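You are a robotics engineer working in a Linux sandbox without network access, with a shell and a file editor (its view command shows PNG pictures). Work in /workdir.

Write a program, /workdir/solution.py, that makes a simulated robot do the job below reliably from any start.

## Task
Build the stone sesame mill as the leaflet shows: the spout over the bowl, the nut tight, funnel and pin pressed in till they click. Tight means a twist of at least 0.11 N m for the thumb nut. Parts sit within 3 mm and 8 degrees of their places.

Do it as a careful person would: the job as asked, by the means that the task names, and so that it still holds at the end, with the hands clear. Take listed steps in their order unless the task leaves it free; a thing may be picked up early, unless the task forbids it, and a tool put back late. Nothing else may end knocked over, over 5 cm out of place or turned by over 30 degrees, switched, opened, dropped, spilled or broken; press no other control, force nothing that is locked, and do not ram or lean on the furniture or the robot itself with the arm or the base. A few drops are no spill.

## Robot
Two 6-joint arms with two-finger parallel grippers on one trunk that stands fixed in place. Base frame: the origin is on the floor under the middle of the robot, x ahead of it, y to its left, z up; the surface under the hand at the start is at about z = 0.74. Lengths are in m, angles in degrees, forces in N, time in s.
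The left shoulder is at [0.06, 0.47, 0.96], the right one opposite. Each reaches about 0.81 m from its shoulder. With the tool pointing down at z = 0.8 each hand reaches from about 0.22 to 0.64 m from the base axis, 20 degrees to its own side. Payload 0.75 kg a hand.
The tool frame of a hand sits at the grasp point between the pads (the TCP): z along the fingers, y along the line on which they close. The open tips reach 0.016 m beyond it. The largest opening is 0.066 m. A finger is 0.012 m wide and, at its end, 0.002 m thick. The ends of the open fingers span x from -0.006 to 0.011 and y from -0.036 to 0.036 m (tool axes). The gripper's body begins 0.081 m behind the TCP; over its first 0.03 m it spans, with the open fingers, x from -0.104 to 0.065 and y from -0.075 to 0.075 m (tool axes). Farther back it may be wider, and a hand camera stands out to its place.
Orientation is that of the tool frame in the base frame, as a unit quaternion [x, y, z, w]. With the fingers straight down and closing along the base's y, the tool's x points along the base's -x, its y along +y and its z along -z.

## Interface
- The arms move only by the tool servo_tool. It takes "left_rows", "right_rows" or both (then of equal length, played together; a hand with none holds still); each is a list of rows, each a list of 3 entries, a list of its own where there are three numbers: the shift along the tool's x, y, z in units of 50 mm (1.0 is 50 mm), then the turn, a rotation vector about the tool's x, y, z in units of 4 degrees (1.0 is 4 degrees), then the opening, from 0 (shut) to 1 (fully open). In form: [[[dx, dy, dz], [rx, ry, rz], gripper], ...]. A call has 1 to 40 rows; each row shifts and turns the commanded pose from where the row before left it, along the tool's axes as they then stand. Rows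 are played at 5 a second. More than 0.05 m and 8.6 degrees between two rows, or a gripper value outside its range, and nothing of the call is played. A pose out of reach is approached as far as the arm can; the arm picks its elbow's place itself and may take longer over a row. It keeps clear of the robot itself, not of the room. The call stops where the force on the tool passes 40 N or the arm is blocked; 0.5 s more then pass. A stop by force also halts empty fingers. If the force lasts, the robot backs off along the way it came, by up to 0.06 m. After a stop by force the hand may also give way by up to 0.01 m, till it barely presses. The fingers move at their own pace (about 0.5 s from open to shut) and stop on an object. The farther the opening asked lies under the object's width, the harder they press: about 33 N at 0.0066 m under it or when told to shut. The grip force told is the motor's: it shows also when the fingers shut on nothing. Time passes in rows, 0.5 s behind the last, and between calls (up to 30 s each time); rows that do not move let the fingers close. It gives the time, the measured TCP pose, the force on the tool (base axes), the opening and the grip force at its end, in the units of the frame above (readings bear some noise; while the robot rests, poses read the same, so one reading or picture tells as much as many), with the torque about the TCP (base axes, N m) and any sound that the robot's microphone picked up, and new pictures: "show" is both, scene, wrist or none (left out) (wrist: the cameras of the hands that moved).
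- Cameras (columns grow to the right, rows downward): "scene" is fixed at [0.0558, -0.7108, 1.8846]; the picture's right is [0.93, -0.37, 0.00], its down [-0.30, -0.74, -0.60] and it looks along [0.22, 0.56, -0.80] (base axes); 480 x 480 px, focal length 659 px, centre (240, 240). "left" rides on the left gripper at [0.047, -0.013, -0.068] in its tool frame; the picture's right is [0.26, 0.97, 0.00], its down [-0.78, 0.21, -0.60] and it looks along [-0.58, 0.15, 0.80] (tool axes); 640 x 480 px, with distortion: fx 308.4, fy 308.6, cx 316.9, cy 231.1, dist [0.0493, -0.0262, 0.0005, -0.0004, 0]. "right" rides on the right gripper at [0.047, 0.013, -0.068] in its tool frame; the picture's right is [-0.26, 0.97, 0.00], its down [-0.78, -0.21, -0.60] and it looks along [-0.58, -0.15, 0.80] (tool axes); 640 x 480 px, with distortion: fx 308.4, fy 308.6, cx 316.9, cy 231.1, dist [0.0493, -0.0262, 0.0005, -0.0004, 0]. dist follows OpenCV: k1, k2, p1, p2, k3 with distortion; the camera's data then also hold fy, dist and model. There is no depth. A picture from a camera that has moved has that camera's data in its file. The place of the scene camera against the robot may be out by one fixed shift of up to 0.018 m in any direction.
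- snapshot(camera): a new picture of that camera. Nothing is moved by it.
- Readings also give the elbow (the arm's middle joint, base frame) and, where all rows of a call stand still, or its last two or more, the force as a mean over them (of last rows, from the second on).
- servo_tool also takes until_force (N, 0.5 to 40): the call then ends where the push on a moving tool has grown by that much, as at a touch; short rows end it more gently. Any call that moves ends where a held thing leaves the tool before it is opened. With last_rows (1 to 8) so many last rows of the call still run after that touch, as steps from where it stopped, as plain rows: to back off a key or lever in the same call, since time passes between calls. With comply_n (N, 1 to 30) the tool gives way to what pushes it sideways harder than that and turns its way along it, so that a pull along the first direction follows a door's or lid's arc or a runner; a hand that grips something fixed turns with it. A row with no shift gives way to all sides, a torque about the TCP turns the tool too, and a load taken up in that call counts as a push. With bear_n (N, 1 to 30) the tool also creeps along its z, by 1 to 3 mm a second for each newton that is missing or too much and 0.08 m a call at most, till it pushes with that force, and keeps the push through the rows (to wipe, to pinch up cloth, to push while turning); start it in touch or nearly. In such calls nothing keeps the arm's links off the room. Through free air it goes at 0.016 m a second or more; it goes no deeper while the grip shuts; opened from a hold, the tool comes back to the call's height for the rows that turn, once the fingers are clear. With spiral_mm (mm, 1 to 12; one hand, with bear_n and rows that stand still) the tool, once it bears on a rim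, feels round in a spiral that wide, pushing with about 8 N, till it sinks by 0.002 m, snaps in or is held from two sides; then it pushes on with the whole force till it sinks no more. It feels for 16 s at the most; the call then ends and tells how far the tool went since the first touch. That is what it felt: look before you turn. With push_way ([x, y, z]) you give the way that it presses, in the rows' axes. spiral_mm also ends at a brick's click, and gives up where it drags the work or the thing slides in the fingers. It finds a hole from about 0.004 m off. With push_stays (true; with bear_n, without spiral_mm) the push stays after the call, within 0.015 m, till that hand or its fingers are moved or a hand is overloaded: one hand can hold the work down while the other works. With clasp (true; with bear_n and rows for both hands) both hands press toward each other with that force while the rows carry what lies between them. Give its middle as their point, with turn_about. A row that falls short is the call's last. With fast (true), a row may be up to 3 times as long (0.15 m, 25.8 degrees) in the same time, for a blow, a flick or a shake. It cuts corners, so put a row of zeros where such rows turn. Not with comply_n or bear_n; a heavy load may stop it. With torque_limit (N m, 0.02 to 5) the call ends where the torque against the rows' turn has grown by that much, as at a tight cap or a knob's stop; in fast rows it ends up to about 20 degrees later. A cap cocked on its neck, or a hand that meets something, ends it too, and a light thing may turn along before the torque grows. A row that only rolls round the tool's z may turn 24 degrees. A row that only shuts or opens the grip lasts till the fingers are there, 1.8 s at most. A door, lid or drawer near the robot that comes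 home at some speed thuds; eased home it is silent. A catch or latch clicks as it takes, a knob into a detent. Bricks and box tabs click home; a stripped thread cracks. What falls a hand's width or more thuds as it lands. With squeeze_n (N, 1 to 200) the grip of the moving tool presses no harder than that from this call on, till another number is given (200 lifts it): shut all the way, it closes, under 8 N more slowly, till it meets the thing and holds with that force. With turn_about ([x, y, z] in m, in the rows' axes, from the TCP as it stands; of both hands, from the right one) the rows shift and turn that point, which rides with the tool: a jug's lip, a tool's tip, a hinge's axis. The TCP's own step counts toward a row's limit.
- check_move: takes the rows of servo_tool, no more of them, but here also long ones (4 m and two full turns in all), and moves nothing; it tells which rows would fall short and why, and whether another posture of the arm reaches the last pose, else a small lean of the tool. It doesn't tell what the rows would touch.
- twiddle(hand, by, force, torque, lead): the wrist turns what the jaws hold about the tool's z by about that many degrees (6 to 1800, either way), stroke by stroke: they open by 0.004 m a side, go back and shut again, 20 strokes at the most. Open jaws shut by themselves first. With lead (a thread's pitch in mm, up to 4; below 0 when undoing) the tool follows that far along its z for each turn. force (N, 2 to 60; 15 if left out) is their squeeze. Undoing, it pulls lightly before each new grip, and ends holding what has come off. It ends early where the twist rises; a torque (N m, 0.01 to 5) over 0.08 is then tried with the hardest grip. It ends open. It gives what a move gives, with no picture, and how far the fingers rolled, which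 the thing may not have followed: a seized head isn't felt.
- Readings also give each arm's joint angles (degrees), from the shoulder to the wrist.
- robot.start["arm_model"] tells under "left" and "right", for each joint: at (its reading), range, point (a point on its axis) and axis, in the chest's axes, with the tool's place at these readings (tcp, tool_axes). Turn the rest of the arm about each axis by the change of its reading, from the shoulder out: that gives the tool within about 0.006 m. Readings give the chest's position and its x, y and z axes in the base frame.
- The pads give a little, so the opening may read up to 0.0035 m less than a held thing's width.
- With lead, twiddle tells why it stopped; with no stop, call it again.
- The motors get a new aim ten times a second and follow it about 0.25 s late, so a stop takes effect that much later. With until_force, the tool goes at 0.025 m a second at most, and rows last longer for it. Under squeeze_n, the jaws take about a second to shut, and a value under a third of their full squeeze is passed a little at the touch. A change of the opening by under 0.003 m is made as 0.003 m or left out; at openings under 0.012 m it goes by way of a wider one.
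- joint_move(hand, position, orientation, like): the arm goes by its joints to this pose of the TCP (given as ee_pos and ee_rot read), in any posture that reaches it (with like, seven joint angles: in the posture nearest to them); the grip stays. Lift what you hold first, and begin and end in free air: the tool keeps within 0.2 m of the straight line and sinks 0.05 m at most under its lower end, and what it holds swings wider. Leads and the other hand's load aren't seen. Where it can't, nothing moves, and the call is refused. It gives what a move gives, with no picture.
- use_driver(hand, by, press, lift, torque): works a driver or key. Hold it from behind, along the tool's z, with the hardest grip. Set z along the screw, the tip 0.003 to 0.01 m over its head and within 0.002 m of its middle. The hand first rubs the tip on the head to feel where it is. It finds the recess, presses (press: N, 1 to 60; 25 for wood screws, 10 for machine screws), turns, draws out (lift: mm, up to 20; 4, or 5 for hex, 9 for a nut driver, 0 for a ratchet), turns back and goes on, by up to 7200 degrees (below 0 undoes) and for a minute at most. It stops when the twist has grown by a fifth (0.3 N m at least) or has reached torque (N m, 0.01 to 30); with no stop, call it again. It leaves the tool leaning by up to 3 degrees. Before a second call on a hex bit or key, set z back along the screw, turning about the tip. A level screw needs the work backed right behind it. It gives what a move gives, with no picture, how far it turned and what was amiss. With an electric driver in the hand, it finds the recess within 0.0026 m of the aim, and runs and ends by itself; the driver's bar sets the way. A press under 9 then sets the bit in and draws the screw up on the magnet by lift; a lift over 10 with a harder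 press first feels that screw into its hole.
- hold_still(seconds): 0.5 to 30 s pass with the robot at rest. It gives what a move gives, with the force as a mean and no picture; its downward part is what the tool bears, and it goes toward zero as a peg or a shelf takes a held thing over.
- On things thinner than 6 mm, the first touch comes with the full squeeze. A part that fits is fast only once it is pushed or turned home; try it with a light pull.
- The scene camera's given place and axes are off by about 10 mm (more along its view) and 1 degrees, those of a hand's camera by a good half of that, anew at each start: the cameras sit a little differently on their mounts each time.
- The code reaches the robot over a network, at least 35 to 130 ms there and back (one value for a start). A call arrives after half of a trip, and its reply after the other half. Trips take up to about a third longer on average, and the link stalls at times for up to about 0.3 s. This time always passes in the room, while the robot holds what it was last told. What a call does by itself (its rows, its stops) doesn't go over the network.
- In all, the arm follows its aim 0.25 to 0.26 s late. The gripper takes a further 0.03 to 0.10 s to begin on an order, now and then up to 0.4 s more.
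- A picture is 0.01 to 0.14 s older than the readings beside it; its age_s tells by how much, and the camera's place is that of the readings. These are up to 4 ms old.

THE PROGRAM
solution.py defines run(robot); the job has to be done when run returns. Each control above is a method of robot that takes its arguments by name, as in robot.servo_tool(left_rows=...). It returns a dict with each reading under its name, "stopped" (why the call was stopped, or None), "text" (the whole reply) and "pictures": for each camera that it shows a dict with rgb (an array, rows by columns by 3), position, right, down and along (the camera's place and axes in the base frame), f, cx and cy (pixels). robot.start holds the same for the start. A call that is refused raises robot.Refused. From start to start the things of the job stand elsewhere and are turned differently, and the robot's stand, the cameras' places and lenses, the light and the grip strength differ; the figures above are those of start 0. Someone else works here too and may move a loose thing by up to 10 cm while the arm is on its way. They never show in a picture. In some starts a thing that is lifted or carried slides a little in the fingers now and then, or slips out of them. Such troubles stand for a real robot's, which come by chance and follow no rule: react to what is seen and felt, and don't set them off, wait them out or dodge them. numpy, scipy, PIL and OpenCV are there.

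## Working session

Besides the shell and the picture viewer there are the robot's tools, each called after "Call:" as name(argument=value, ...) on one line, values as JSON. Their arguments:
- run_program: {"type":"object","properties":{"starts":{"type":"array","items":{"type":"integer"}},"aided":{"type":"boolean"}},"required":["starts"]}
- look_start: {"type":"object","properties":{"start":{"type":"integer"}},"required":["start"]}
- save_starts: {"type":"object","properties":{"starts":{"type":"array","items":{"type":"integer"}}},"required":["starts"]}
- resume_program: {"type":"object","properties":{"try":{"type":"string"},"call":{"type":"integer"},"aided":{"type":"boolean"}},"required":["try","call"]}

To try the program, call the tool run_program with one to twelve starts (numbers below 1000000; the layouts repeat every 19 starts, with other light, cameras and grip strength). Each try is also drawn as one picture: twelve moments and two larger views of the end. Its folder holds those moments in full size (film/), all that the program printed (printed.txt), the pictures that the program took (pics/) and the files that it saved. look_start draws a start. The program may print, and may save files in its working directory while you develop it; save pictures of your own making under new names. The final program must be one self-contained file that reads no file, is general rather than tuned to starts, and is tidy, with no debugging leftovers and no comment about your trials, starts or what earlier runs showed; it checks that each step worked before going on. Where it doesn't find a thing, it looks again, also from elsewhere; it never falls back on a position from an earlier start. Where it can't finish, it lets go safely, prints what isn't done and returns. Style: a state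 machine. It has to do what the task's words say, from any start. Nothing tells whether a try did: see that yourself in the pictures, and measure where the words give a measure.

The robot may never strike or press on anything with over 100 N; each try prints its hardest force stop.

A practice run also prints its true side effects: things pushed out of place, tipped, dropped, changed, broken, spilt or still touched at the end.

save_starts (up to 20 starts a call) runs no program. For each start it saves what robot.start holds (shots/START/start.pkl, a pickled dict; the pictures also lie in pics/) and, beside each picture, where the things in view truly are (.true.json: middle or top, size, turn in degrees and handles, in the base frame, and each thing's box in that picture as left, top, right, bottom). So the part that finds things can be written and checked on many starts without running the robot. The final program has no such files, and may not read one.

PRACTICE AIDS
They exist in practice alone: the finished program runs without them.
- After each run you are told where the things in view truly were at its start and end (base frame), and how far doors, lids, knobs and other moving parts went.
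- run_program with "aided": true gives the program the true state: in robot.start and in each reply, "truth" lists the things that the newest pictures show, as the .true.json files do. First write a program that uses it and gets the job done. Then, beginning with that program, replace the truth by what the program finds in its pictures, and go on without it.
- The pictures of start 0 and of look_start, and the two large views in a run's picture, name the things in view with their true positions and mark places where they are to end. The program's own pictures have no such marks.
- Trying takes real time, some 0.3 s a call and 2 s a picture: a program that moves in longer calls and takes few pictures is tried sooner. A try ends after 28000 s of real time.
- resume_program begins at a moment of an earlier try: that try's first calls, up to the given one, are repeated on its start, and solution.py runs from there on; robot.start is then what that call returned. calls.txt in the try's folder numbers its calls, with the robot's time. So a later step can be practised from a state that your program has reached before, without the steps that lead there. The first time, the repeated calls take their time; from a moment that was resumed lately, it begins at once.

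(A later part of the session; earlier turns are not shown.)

```bash
cd /workdir; cut -c1-210 runs/041_start101/log.txt | grep -v "refit\|down 14" | head -64; echo; for s in 92 95 94; do echo == $s; grep -v "^      \|find " runs/036_start$s/log.txt | cut -c1-200 | sed -n '/^LOCATE handle pin/,/^VERIFY handle/p' | grep -v "refit base\|refit runner\|runner turned" | head -48; done
```

```text
PLAN furrowed stone n 248 t 1
   move 5.2 left True lean 40 [-1.8 -1.5 45.2]
AIM furrowed stone n 248 t 1
PICK furrowed stone n 252 t 11
      down 0 lag [-1.  -1.3 -1. ] dq [-0.03 -0.06  0.2  -0.56 -0.12  0.55] F [-14.2, 3.4, 4.3] M [0.0, 0.19, 0.18] w 40.9 n 258
      shut lag [-0.6 -0.9 -1.2] dq [-0.07  0.06  0.04 -0.17  0.03  0.24] F [-16.7, 3.0, 5.8] M [-0.24, -0.1, -0.12] w 31.5 n 260
   in hand sup 0.53/0.58 [24.9 -0.  36.5] moved [ 0.2 -0.1 -0.3] [0.2 0.1 0.2] wide [ 0.2 -0.1 -0.3] [ 0.  -0.   0.1] w 31.5 n 114 113
CARRY furrowed stone n 263 t 30
      over lag [3.1 1.7 3.5] dq [ 0.2  -0.25 -0.08  0.46 -0.26 -0.44] F [-10.0, 10.5, -5.5] M [0.16, -0.05, -0.03] w 31.5 n 264
   in hand sup 0.56/0.55 [24.9 -0.  36.5] moved [ 0.2 -0.2 -0.3] [ 0.6 -0.   0.4] wide [ 0.2 -0.2 -0.3] [ 0.5 -0.   0.2] w 31.5 n 114 115
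ENTER furrowed stone n 266 t 40
      down 0 lag [1.  0.2 1.5] dq [ 0.02 -0.16  0.13  0.17 -0.4  -0.17] F [1.2, -1.7, 0.3] M [0.3, 0.11, -0.08] w 31.5 n 268
      probe 0 0 h 76.0 tilt 0.5 truth [0.47, -0.008, 0.914] lag [-1.4  0.6 -3. ] dq [-0.01  0.08  0.29 -0.19  0.08  0.58] F [2.2, -2.0, 1.3] M [0.24, 0.04, -0.07] w 31.5 n 269
LOWER furrowed stone n 269 t 46
      h 55.0 stuck 0 lag [ 0.5 -0.7  1.1] dq [-0.04  0.12 -0.47  0.34  0.4  -0.56] F [1.8, -0.4, 0.4] M [0.3, 0.15, -0.11] w 31.5 n 270
      h 33.9 stuck 0 lag [ 0.7 -0.7  0.9] dq [-0.03  0.15 -0.53  0.45  0.44 -0.56] F [1.4, -0.5, 1.4] M [0.29, 0.11, -0.13] w 31.5 n 271
      h 12.5 stuck 0 lag [-0.  -0.5  0.6] dq [-0.08  0.05 -0.28  0.53  0.27 -0.57] F [0.5, -0.4, 0.9] M [0.29, 0.12, -0.13] w 31.5 n 272
      h 0.6 stuck 0 lag [ 0.2 -0.3  5.6] dq [ 0.08 -0.48 -0.18 -0.17  0.55  0.48] F [-4.0, 5.5, 6.5] M [0.28, 0.17, -0.21] w 31.5 n 273
RELEASE furrowed stone n 273 t 56
      eased lag [0.1 0.  0.7] dq [ 0.1  -0.02 -0.07 -0.53  0.21  0.64] F [-1.3, 3.0, 5.6] M [-0.32, -0.19, 0.1] w 31.5 n 274
VERIFY furrowed stone n 276 t 62
   TRUTH base [0.505, -0.018, 0.826] -14.0 0 | furrowed millstone [-0.  1. 98.] yaw -179 tilt 0
CHOOSE furrowed stone n 281 t 68
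LOCATE runner stone n 281 t 69
   inspect runner stone left sup 0.44 moved [-0.1  0.3  0.5] tilt 0 yaw 88.2 flecks 0.073 hover 0.6 [0.6115 0.2644 0.7727] [0.61, 0.264, 0.769] 88.0
PLAN runner stone n 285 t 75
   move 5.4 left True lean 40 [-0.6  1.6 49.9]
AIM runner stone n 285 t 75
PICK runner stone n 289 t 83
      down 0 lag [-0.3 -0.2  1.1] dq [-0.1  -0.13  0.1   0.27  0.15 -0.28] F [1.9, -1.9, 5.1] M [0.11, 0.11, 0.28] w 51.4 n 295
      shut lag [-0.3 -0.1  0.9] dq [-0.1  -0.11  0.15  0.44  0.11 -0.67] F [0.1, 0.2, 5.9] M [-0.01, 0.08, 0.26] w 39.1 n 297
   in hand sup 0.60/0.57 [31.1  0.  40.2] moved [-0.4  0.1  0.3] [-0.1 -0.3  0.1] wide [-0.4  0.1  0.3] [-0.  -0.2  0.2] w 39.1 n 128 129
CARRY runner stone n 299 t 97
      over lag [-1.2 -1.4  3. ] dq [-0.25 -0.21 -0.04  0.46 -0.09 -0.62] F [-6.5, 8.6, -3.9] M [0.25, 0.17, 0.04] w 39.1 n 300
   in hand sup 0.63/0.63 [31.1  0.  40.2] moved [-0.5 -0.   0.3] [ 0.3 -0.5  0.2] wide [-0.5  0.   0.4] [ 0.2 -0.6  0.1] w 39.1 n 129 130
ENTER runner stone n 302 t 105
      down 0 lag [-0.9 -1.3  2.3] dq [-0.09 -0.11 -0.18 -0.26  0.1   0.4 ] F [1.1, -0.6, -0.4] M [0.16, 0.22, 0.07] w 39.1 n 304
      probe 0 0 h 51.2 tilt 0.2 truth [0.468, -0.009, 0.916] lag [-1.8 -0.1 -2.8] dq [-0.07  0.01  0.44 -0.27 -0.27  0.33] F [0.7, -1.3, 0.2] M [0.16, 0.21, 0.06] w 39.1 n 305
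LOWER runner stone n 305 t 111
      h 30.3 stuck 0 lag [ 0.1 -0.4  1.1] dq [ 0.02 -0.06 -0.06 -0.23 -0.06  0.08] F [2.3, -1.2, 0.4] M [0.21, 0.23, 0.03] w 39.1 n 306
      h 10.2 stuck 0 lag [ 0.2 -0.2  1.9] dq [-0.02 -0.17  0.03  0.2  -0.07 -0.43] F [1.7, -1.3, -0.3] M [0.2, 0.22, 0.12] w 39.1 n 307
      h 0.4 stuck 0 lag [ 0.9 -0.8  5.4] dq [ 0.02 -0.32 -0.37 -0.18  0.32  0.18] F [1.3, -1.1, 4.9] M [0.2, 0.33, 0.07] w 38.9 n 308
RELEASE runner stone n 308 t 118
      eased lag [ 0.7 -0.7  1. ] dq [ 0.02 -0.03  0.07  0.1  -0.48 -0.04] F [2.8, -3.5, 5.3] M [-0.4, -0.12, -0.03] w 38.9 n 309
VERIFY runner stone n 311 t 122
   TRUTH base [0.505, -0.018, 0.826] -14.0 0 | runner stone [ -0.   1. 126.] yaw 42 tilt 1
   turned by 41.4
ALIGN runner stone n 316 t 129
      down 0 lag [-0.   0.  -0.6] dq [ 0.05  0.06 -0.05 -0.28  0.03 -0.02] F [1.5, 1.2, 4.1] M [-0.24, 0.19, 0.18] w 50.8 n 321
      aligned by 41.4 lag [-0.  -0.3 -1.8] dq [-0.09  0.03  0.29  0.18 -0.41  0.12] F [-7.9, -11.7, -0.2] M [0.37, -0.15, 0.19] w 39.3 n 323
VERIFY runner stone n 325 t 149
   TRUTH base [0.505, -0.018, 0.826] -14.0 0 | runner stone [ -1.  -1. 125.] yaw 0 tilt 0
   turned by -0.4
CHOOSE runner stone n 330 t 156

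== 92
LOCATE handle pin n 565 t 1199
   inspect handle pin right sup 0.68 moved [-4.5 -4.1  5. ] tilt 96 yaw -66.8  hover -0.6 [ 0.419  -0.2718  0.756 ] [0.416, -0.272, 0.756] -166.0
PLAN handle pin n 570 t 1208
   move 5.6 right True lean 85 [-14.2   0.   38.3]
AIM handle pin n 570 t 1209
PICK handle pin n 574 t 1217
   refit handle pin sup 0.52 n 83 moved [-0.5  0.3 -0.5] [ 0.2  0.1 -0.4]
   refit handle pin sup 0.60 n 250 moved [-0.1  0.1  0.1] [-0. -0.  0.]
   refit handle pin sup 0.55 n 359 moved [-0.1  0.1  0.1] [-0. -0. -0.]
   call 583 servo_tool ['stopped in row 6 (right hand): the held thing left the tool; the commanded pose is now the measured one']
TROUBLE the right arm was stopped: stopped in row 6 (right hand): the held thing left the tool; the commanded pose is now the measured one
RECOVER handle pin n 583 t 1228
CHOOSE handle pin n 586 t 1230
LOCATE handle pin n 586 t 1230
   inspect handle pin right sup 0.18 moved [-1.9  7.3 -3.2] tilt 96 yaw -69.4  hover -3.2 [ 0.4156 -0.2634  0.7535] [0.417, -0.261, 0.756] 72.0
   seek handle pin [([0.422, -0.26, 0.76], 0.291, 0.37, 0.198)]
   inspect handle pin right sup 0.26 moved [ 2.  0. -3.] tilt 96 yaw -68.3  hover -0.0 [ 0.424  -0.2596  0.7566] [0.417, -0.261, 0.756] 72.0
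   seek handle pin [([0.413, 0.17, 0.751], 0.213, 0.21, 0.098), ([0.515, 0.17, 0.75], 0.184, 0.14, 0.062), ([0.265, 0.644, 0.753], 0.133, 0.17, 0.062), ([0.255, -0.526, 0.743], 0.104, 0.18, 0.059)]
   inspect handle pin left sup 0.26 moved [ 0.6 -2.8 -4.3] tilt 94 yaw -1.6  hover -2.1 [0.4132 0.1673 0.7463] [0.417, -0.261, 0.756] 72.0
   inspect handle pin left sup 0.17 moved [-2.4 -3.4 -3.9] tilt 95 yaw -1.0  hover -1.9 [0.5122 0.1664 0.7463] [0.417, -0.261, 0.756] 72.0
   inspect handle pin left sup 0.12 moved [-1.7  3.7 -1.8] tilt 73 yaw -2.9  hover -2.7 [0.2633 0.6475 0.7507] [0.417, -0.261, 0.756] 72.0
   inspect handle pin right sup 0.19 moved [ 3.4 -3.   7.4] tilt 84 yaw -0.9  hover -0.6 [ 0.258  -0.529   0.7504] [0.417, -0.261, 0.756] 72.0
PLAN handle pin n 659 t 1371
TROUBLE no grasp takes the handle pin to its place
RECOVER handle pin n 659 t 1372
CHOOSE handle pin n 659 t 1372
LOCATE handle pin n 659 t 1372
   inspect handle pin left sup 0.26 moved [-0.   0.1  0.2] tilt 94 yaw -1.5  hover -1.9 [0.4131 0.1674 0.7465] [0.417, -0.261, 0.756] 72.0
   seek handle pin [([0.401, 0.17, 0.75], 0.211, 0.2, 0.093), ([0.516, 0.165, 0.743], 0.192, 0.17, 0.076), ([0.541, 0.12, 0.753], 0.11, 0.14, 0.047)]
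   inspect handle pin left sup 0.22 moved [-0.2 -2.6 -0.5] tilt 90 yaw 42.0  hover -0.2 [0.4012 0.1675 0.749 ] [0.417, -0.261, 0.756] 72.0
   inspect handle pin left sup 0.16 moved [-2.4  2.   3.6] tilt 94 yaw 178.7  hover -1.5 [0.5134 0.1667 0.747 ] [0.417, -0.261, 0.756] 72.0
   seek handle pin [([0.42, -0.26, 0.75], 0.326, 0.32, 0.184), ([0.266, 0.645, 0.751], 0.141, 0.17, 0.066), ([0.338, -0.34, 0.758], 0.134, 0.16, 0.057), ([0.579, -0.084, 0.75], 0.146, 0.14, 0.053)]
   inspect handle pin right sup 0.64 moved [-0.6 -1.7  5.7] tilt 96 yaw -68.7  hover -0.4 [ 0.4195 -0.2613  0.7561] [0.417, -0.261, 0.756] 72.0
PLAN handle pin n 721 t 1477
   move 5.8 right True lean 73 [-13.    0.   41.1]
AIM handle pin n 721 t 1477
PICK handle pin n 725 t 1484
   refit handle pin sup 0.61 n 79 moved [-0.3 -0.  -0.1] [-0.  -0.   0.1]
   refit handle pin sup 0.58 n 238 moved [-0.1  0.   0.1] [0.  0.  0.1]
   refit handle pin sup 0.54 n 336 moved [-0.2  0.1  0.2] [-0.  -0.   0.2]
   in hand sup 0.65/0.64 [34.7  0.1 24. ] moved [-0.1  0.2  0.3] [-0.   0.   0.1] wide [-0.   0.2  0.2] [-0.   0.1  0.1] w 8.6 n 68 68
CARRY handle pin n 735 t 1494
   in hand sup 0.73/0.71 [34.7  0.1 24. ] moved [-0.1  0.2  0.7] [-0.  -0.5  0.1] wide [-0.1  0.2  0.7] [-0.  -0.5  0.1] w 8.6 n 68 68
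ENTER handle pin n 739 t 1503
   in hand sup 0.77/0.79 [34.7  0.1 24. ] moved [-0.   0.3 -0. ] [-0.1  0.7  0.3] wide [-0.   0.3 -0. ] [-0.1  0.7  0.3] w 8.6 n 75 68
LOWER handle pin n 756 t 1535
PUSH handle pin n 757 t 1537
   call 760 servo_tool ['heard: snap']
== 95
LOCATE handle pin n 599 t 1249
   inspect handle pin right sup 0.51 moved [-2.1  1.1  0.8] tilt 95 yaw -121.0  hover 0.1 [ 0.4588 -0.1561  0.7556] [0.459, -0.152, 0.756] 131.0
PLAN handle pin n 604 t 1260
   move 4.1 right False lean 100 [-13.3   0.    6.7]
PICK handle pin n 604 t 1266
   refit handle pin sup 0.58 n 78 moved [-0.1 -0.2  0.1] [-0.1  0.  -0.5]
   refit handle pin sup 0.55 n 238 moved [-0.1  0.  -0.1] [-0.1  0.  -0.5]
   refit handle pin sup 0.56 n 330 moved [ 0.1 -0.1  0.2] [-0.2  0.1 -0.3]
TROUBLE the fingers missed the handle pin
RECOVER handle pin n 612 t 1278
CHOOSE handle pin n 614 t 1280
LOCATE handle pin n 614 t 1280
   inspect handle pin right sup 0.60 moved [ 3.  -1.7 -0.3] tilt 95 yaw -120.1  hover -0.2 [ 0.4618 -0.1578  0.7553] [0.462, -0.154, 0.756] -1.0
PLAN handle pin n 618 t 1287
   move 4.2 right False lean 100 [-13.3   0.    6.7]
PICK handle pin n 618 t 1288
   refit handle pin sup 0.57 n 80 moved [0.1 0.1 0.2] [ 0.1 -0.1 -0.2]
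   refit handle pin sup 0.57 n 234 moved [0.  0.  0.1] [ 0. -0.  0.]
   refit handle pin sup 0.60 n 322 moved [ 0.  -0.1  0.5] [-0.1  0.1  0. ]
TROUBLE the fingers missed the handle pin
RECOVER handle pin n 629 t 1300
CHOOSE handle pin n 631 t 1302
LOCATE handle pin n 631 t 1302
   inspect handle pin right sup 0.58 moved [ 1.  -0.2 -0.4] tilt 95 yaw -118.2  hover -0.6 [ 0.4628 -0.158   0.7549] [0.462, -0.154, 0.756] 0.0
PLAN handle pin n 635 t 1310
   move 4.4 right False lean 100 [-13.1  -2.3   6.7]
PICK handle pin n 635 t 1312
   refit handle pin sup 0.65 n 78 moved [-0.5 -0.   0.5] [-0.   0.  -0.3]
   refit handle pin sup 0.56 n 236 moved [-0.2  0.   0.1] [ 0.  -0.  -0.3]
   refit handle pin sup 0.58 n 327 moved [-0.2 -0.1  0.5] [-0.   0.  -0.2]
   in hand sup 0.49/0.50 [ 7.5 -0.  10.9] moved [-0.3 -0.1 -1.2] [-0.1  1.1 -0.6] wide [-0.1 -0.  -1.4] [-0.2  0.9 -0.7] w 10.1 n 26 26
CARRY handle pin n 645 t 1324
   in hand sup 0.86/0.87 [ 7.5 -0.  10.9] moved [-0.3 -0.2 -1. ] [-0.   0.7 -0.1] wide [-0.2 -0.2 -1.2] [-0.1  0.1 -0.3] w 10.1 n 26 26
LOWER handle pin n 647 t 1330
RELEASE handle pin n 650 t 1335
CHOOSE handle pin n 653 t 1338
LOCATE handle pin n 653 t 1338
   inspect handle pin left sup 0.44 moved [ 3.  -0.8 -1.9] tilt 96 yaw -179.9  hover -1.1 [0.281  0.0232 0.7468] [0.279, 0.026, 0.748] -62.0
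PLAN handle pin n 658 t 1350
   move 5.6 left True lean 90 [-14.5   0.   31. ]
AIM handle pin n 658 t 1351
PICK handle pin n 662 t 1358
   refit handle pin sup 0.36 n 81 moved [ 0.3  0.  -0. ] [0.  0.1 1.2]
   refit handle pin sup 0.36 n 225 moved [ 0.1  0.  -0.2] [ 0. -0.  0.]
   refit handle pin sup 0.37 n 330 moved [ 0.1  0.1 -0.1] [-0.   0.1 -0.1]
   in hand sup 0.49/0.54 [-30.7   0.   16.4] moved [-1.9 -0.8  0.3] [-0.   0.4 -0.4] wide [-3.   0.5 -0.6] [ 0.4 -9.1 -0.3] w 8.6 n 34 32
CARRY handle pin n 675 t 1375
   in hand sup 0.72/0.72 [-30.7   0.   16.4] moved [ 0.  -0.2 -0.8] [ 0.  -0.4 -0. ] wide [-0.  -0.1 -0.8] [ 0.  -0.5 -0. ] w 8.6 n 33 32
== 94
LOCATE handle pin n 589 t 1235
   inspect handle pin right sup 0.58 moved [-0.4 -1.   0.7] tilt 97 yaw 11.9  hover -0.0 [ 0.4952 -0.3491  0.7563] [0.491, -0.354, 0.756] -169.0
PLAN handle pin n 594 t 1246
   move 4.0 right False lean 100 [-12.5  -4.6   6.7]
PICK handle pin n 594 t 1251
   refit handle pin sup 0.30 n 61 moved [ 0.4  0.5 -0.1] [ 0.  -0.  -0.2]
TROUBLE the handle pin isn't where it was
RECOVER handle pin n 598 t 1261
CHOOSE handle pin n 598 t 1261
LOCATE handle pin n 598 t 1261
   inspect handle pin right sup 0.54 moved [-0.1 -0.1 -0.2] tilt 97 yaw 12.3  hover -0.3 [ 0.4952 -0.3492  0.7561] [0.491, -0.354, 0.756] -169.0
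PLAN handle pin n 603 t 1275
   move 4.2 right False lean 100 [-12.5  -4.6   6.7]
PICK handle pin n 603 t 1277
   refit handle pin sup 0.39 n 61 moved [ 0.1 -0.4 -0.1] [-0.   0.1 -0. ]
   refit handle pin sup 0.50 n 208 moved [ 0.1 -0.3  0. ] [-0.   0.  -0.1]
   refit handle pin sup 0.48 n 241 moved [ 0.1 -0.2 -0. ] [-0.   0.  -0.2]
   in hand sup 0.00/0.14 [ 8.2 -0.  12.3] moved [0. 0. 0.] [0. 0. 0.] wide [-7.7  1.5 -0.2] [ 0.3 74.1  0.5] w 10.3 n 0 24
CARRY handle pin n 616 t 1294
   in hand sup 0.00/0.00 [ 8.2 -0.  12.3] moved [0. 0. 0.] [0. 0. 0.] wide [0. 0. 0.] [0. 0. 0.] w 10.3 n 0 0
LOWER handle pin n 618 t 1299
RELEASE handle pin n 620 t 1302
CHOOSE handle pin n 623 t 1306
LOCATE handle pin n 623 t 1306
   inspect handle pin right sup 0.33 moved [ 0.2  1.1 -1.2] tilt 96 yaw -60.4  hover -1.2 [ 0.3502 -0.1009  0.7472] [0.349, -0.105, 0.748] -160.0
   seek handle pin [([0.354, -0.098, 0.753], 0.506, 0.24, 0.168)]
   inspect handle pin right sup 0.25 moved [-2.6  2.2 -3.5] tilt 96 yaw -62.5  hover 1.0 [ 0.3512 -0.0954  0.7495] [0.349, -0.105, 0.748] -160.0
   seek handle pin [([0.249, 0.554, 0.745], 0.17, 0.2, 0.083), ([0.448, 0.068, 0.755], 0.21, 0.17, 0.079), ([0.288, -0.629, 0.752], 0.136, 0.19, 0.072), ([0.239, 0.173, 0.747], 0.125, 0.19, 0.068)]
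   inspect handle pin left sup 0.18 moved [-3.1  3.6 15.1] tilt 88 yaw -4.6  hover 9.3 [0.2455 0.5576 0.7596] [0.349, -0.105, 0.748] -160.0
   inspect handle pin left sup 0.20 moved [2.2 0.  4.8] tilt 83 yaw -179.8  hover 7.7 [0.4502 0.0684 0.7593] [0.349, -0.105, 0.748] -160.0
   inspect handle pin right sup 0.23 moved [-3.  -1.1  1.3] tilt 89 yaw 174.6  hover 3.9 [ 0.2849 -0.6299  0.7538] [0.349, -0.105, 0.748] -160.0
   inspect handle pin left sup 0.20 moved [-3.9  5.6 21.4] tilt 0 yaw 0.3  hover -0.2 [0.2355 0.1791 0.7685] [0.349, -0.105, 0.748] -160.0
PLAN handle pin n 696 t 1448
   move 5.7 right True lean 85 [-14.2   0.   38.3]
AIM handle pin n 696 t 1449
PICK handle pin n 701 t 1457
   refit handle pin sup 0.38 n 69 moved [-0.   0.1 -0.4] [0.1 0.1 0.1]
   refit handle pin sup 0.34 n 213 moved [-0.  -0.   0.1] [0. 0. 0.]
   refit handle pin sup 0.36 n 296 moved [-0.1 -0.   0.1] [0. 0. 0.]
   in hand sup 0.65/0.67 [36.6  0.1 16.6] moved [-0.5 -0.5  0.7] [ 0.  -0.1 -0.2] wide [-0.6 -0.6  1.1] [ 0.   0.4 -0.2] w 8.9 n 58 58
CARRY handle pin n 714 t 1471
   in hand sup 0.58/0.61 [36.6  0.1 16.6] moved [-0.2 -0.3 -0.4] [ 0.  -0.1 -0. ] wide [-0.1 -0.3 -0.5] [ 0.  -0.3 -0.1] w 8.9 n 60 60
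ENTER handle pin n 717 t 1479
   in hand sup 0.62/0.58 [36.6  0.1 16.6] moved [-0.2  0.  -2.7] [0.1 3.2 0.4] wide [-0.2 -0.1 -2.6] [0.1 3.6 0.2] w 8.9 n 63 63
   in hand sup 0.37/0.52 [36.6  0.1 16.6] moved [-0.4 -0.2 -1.7] [0.  1.2 0.4] wide [-0.4  0.1 -4.6] [0.6 6.7 0.6] w 8.9 n 59 64
LOWER handle pin n 730 t 1506
PUSH handle pin n 731 t 1508
   call 734 servo_tool ['heard: snap']
```

```bash
cd /workdir; ls; wc -l src/*.py; cat w/resume.txt; cat w/mk.sh; cat w/e6.py
```

```text
pics
runs
shots
solution.py
src
start0
w
    32 src/00_head.py
   131 src/10_geom.py
   149 src/20_arm.py
    86 src/30_view.py
   114 src/35_calib.py
   108 src/40_shape.py
    85 src/42_parts.py
   147 src/45_fit.py
   252 src/50_find.py
   141 src/55_scene.py
   261 src/60_plan.py
   152 src/70_work.py
   615 src/80_build.py
  2273 total
/workdir/runs/036_start101/ck/248_PLAN_furrowed.pkl
#!/bin/bash
cat "$@" > /workdir/solution.py
run=devrun
```

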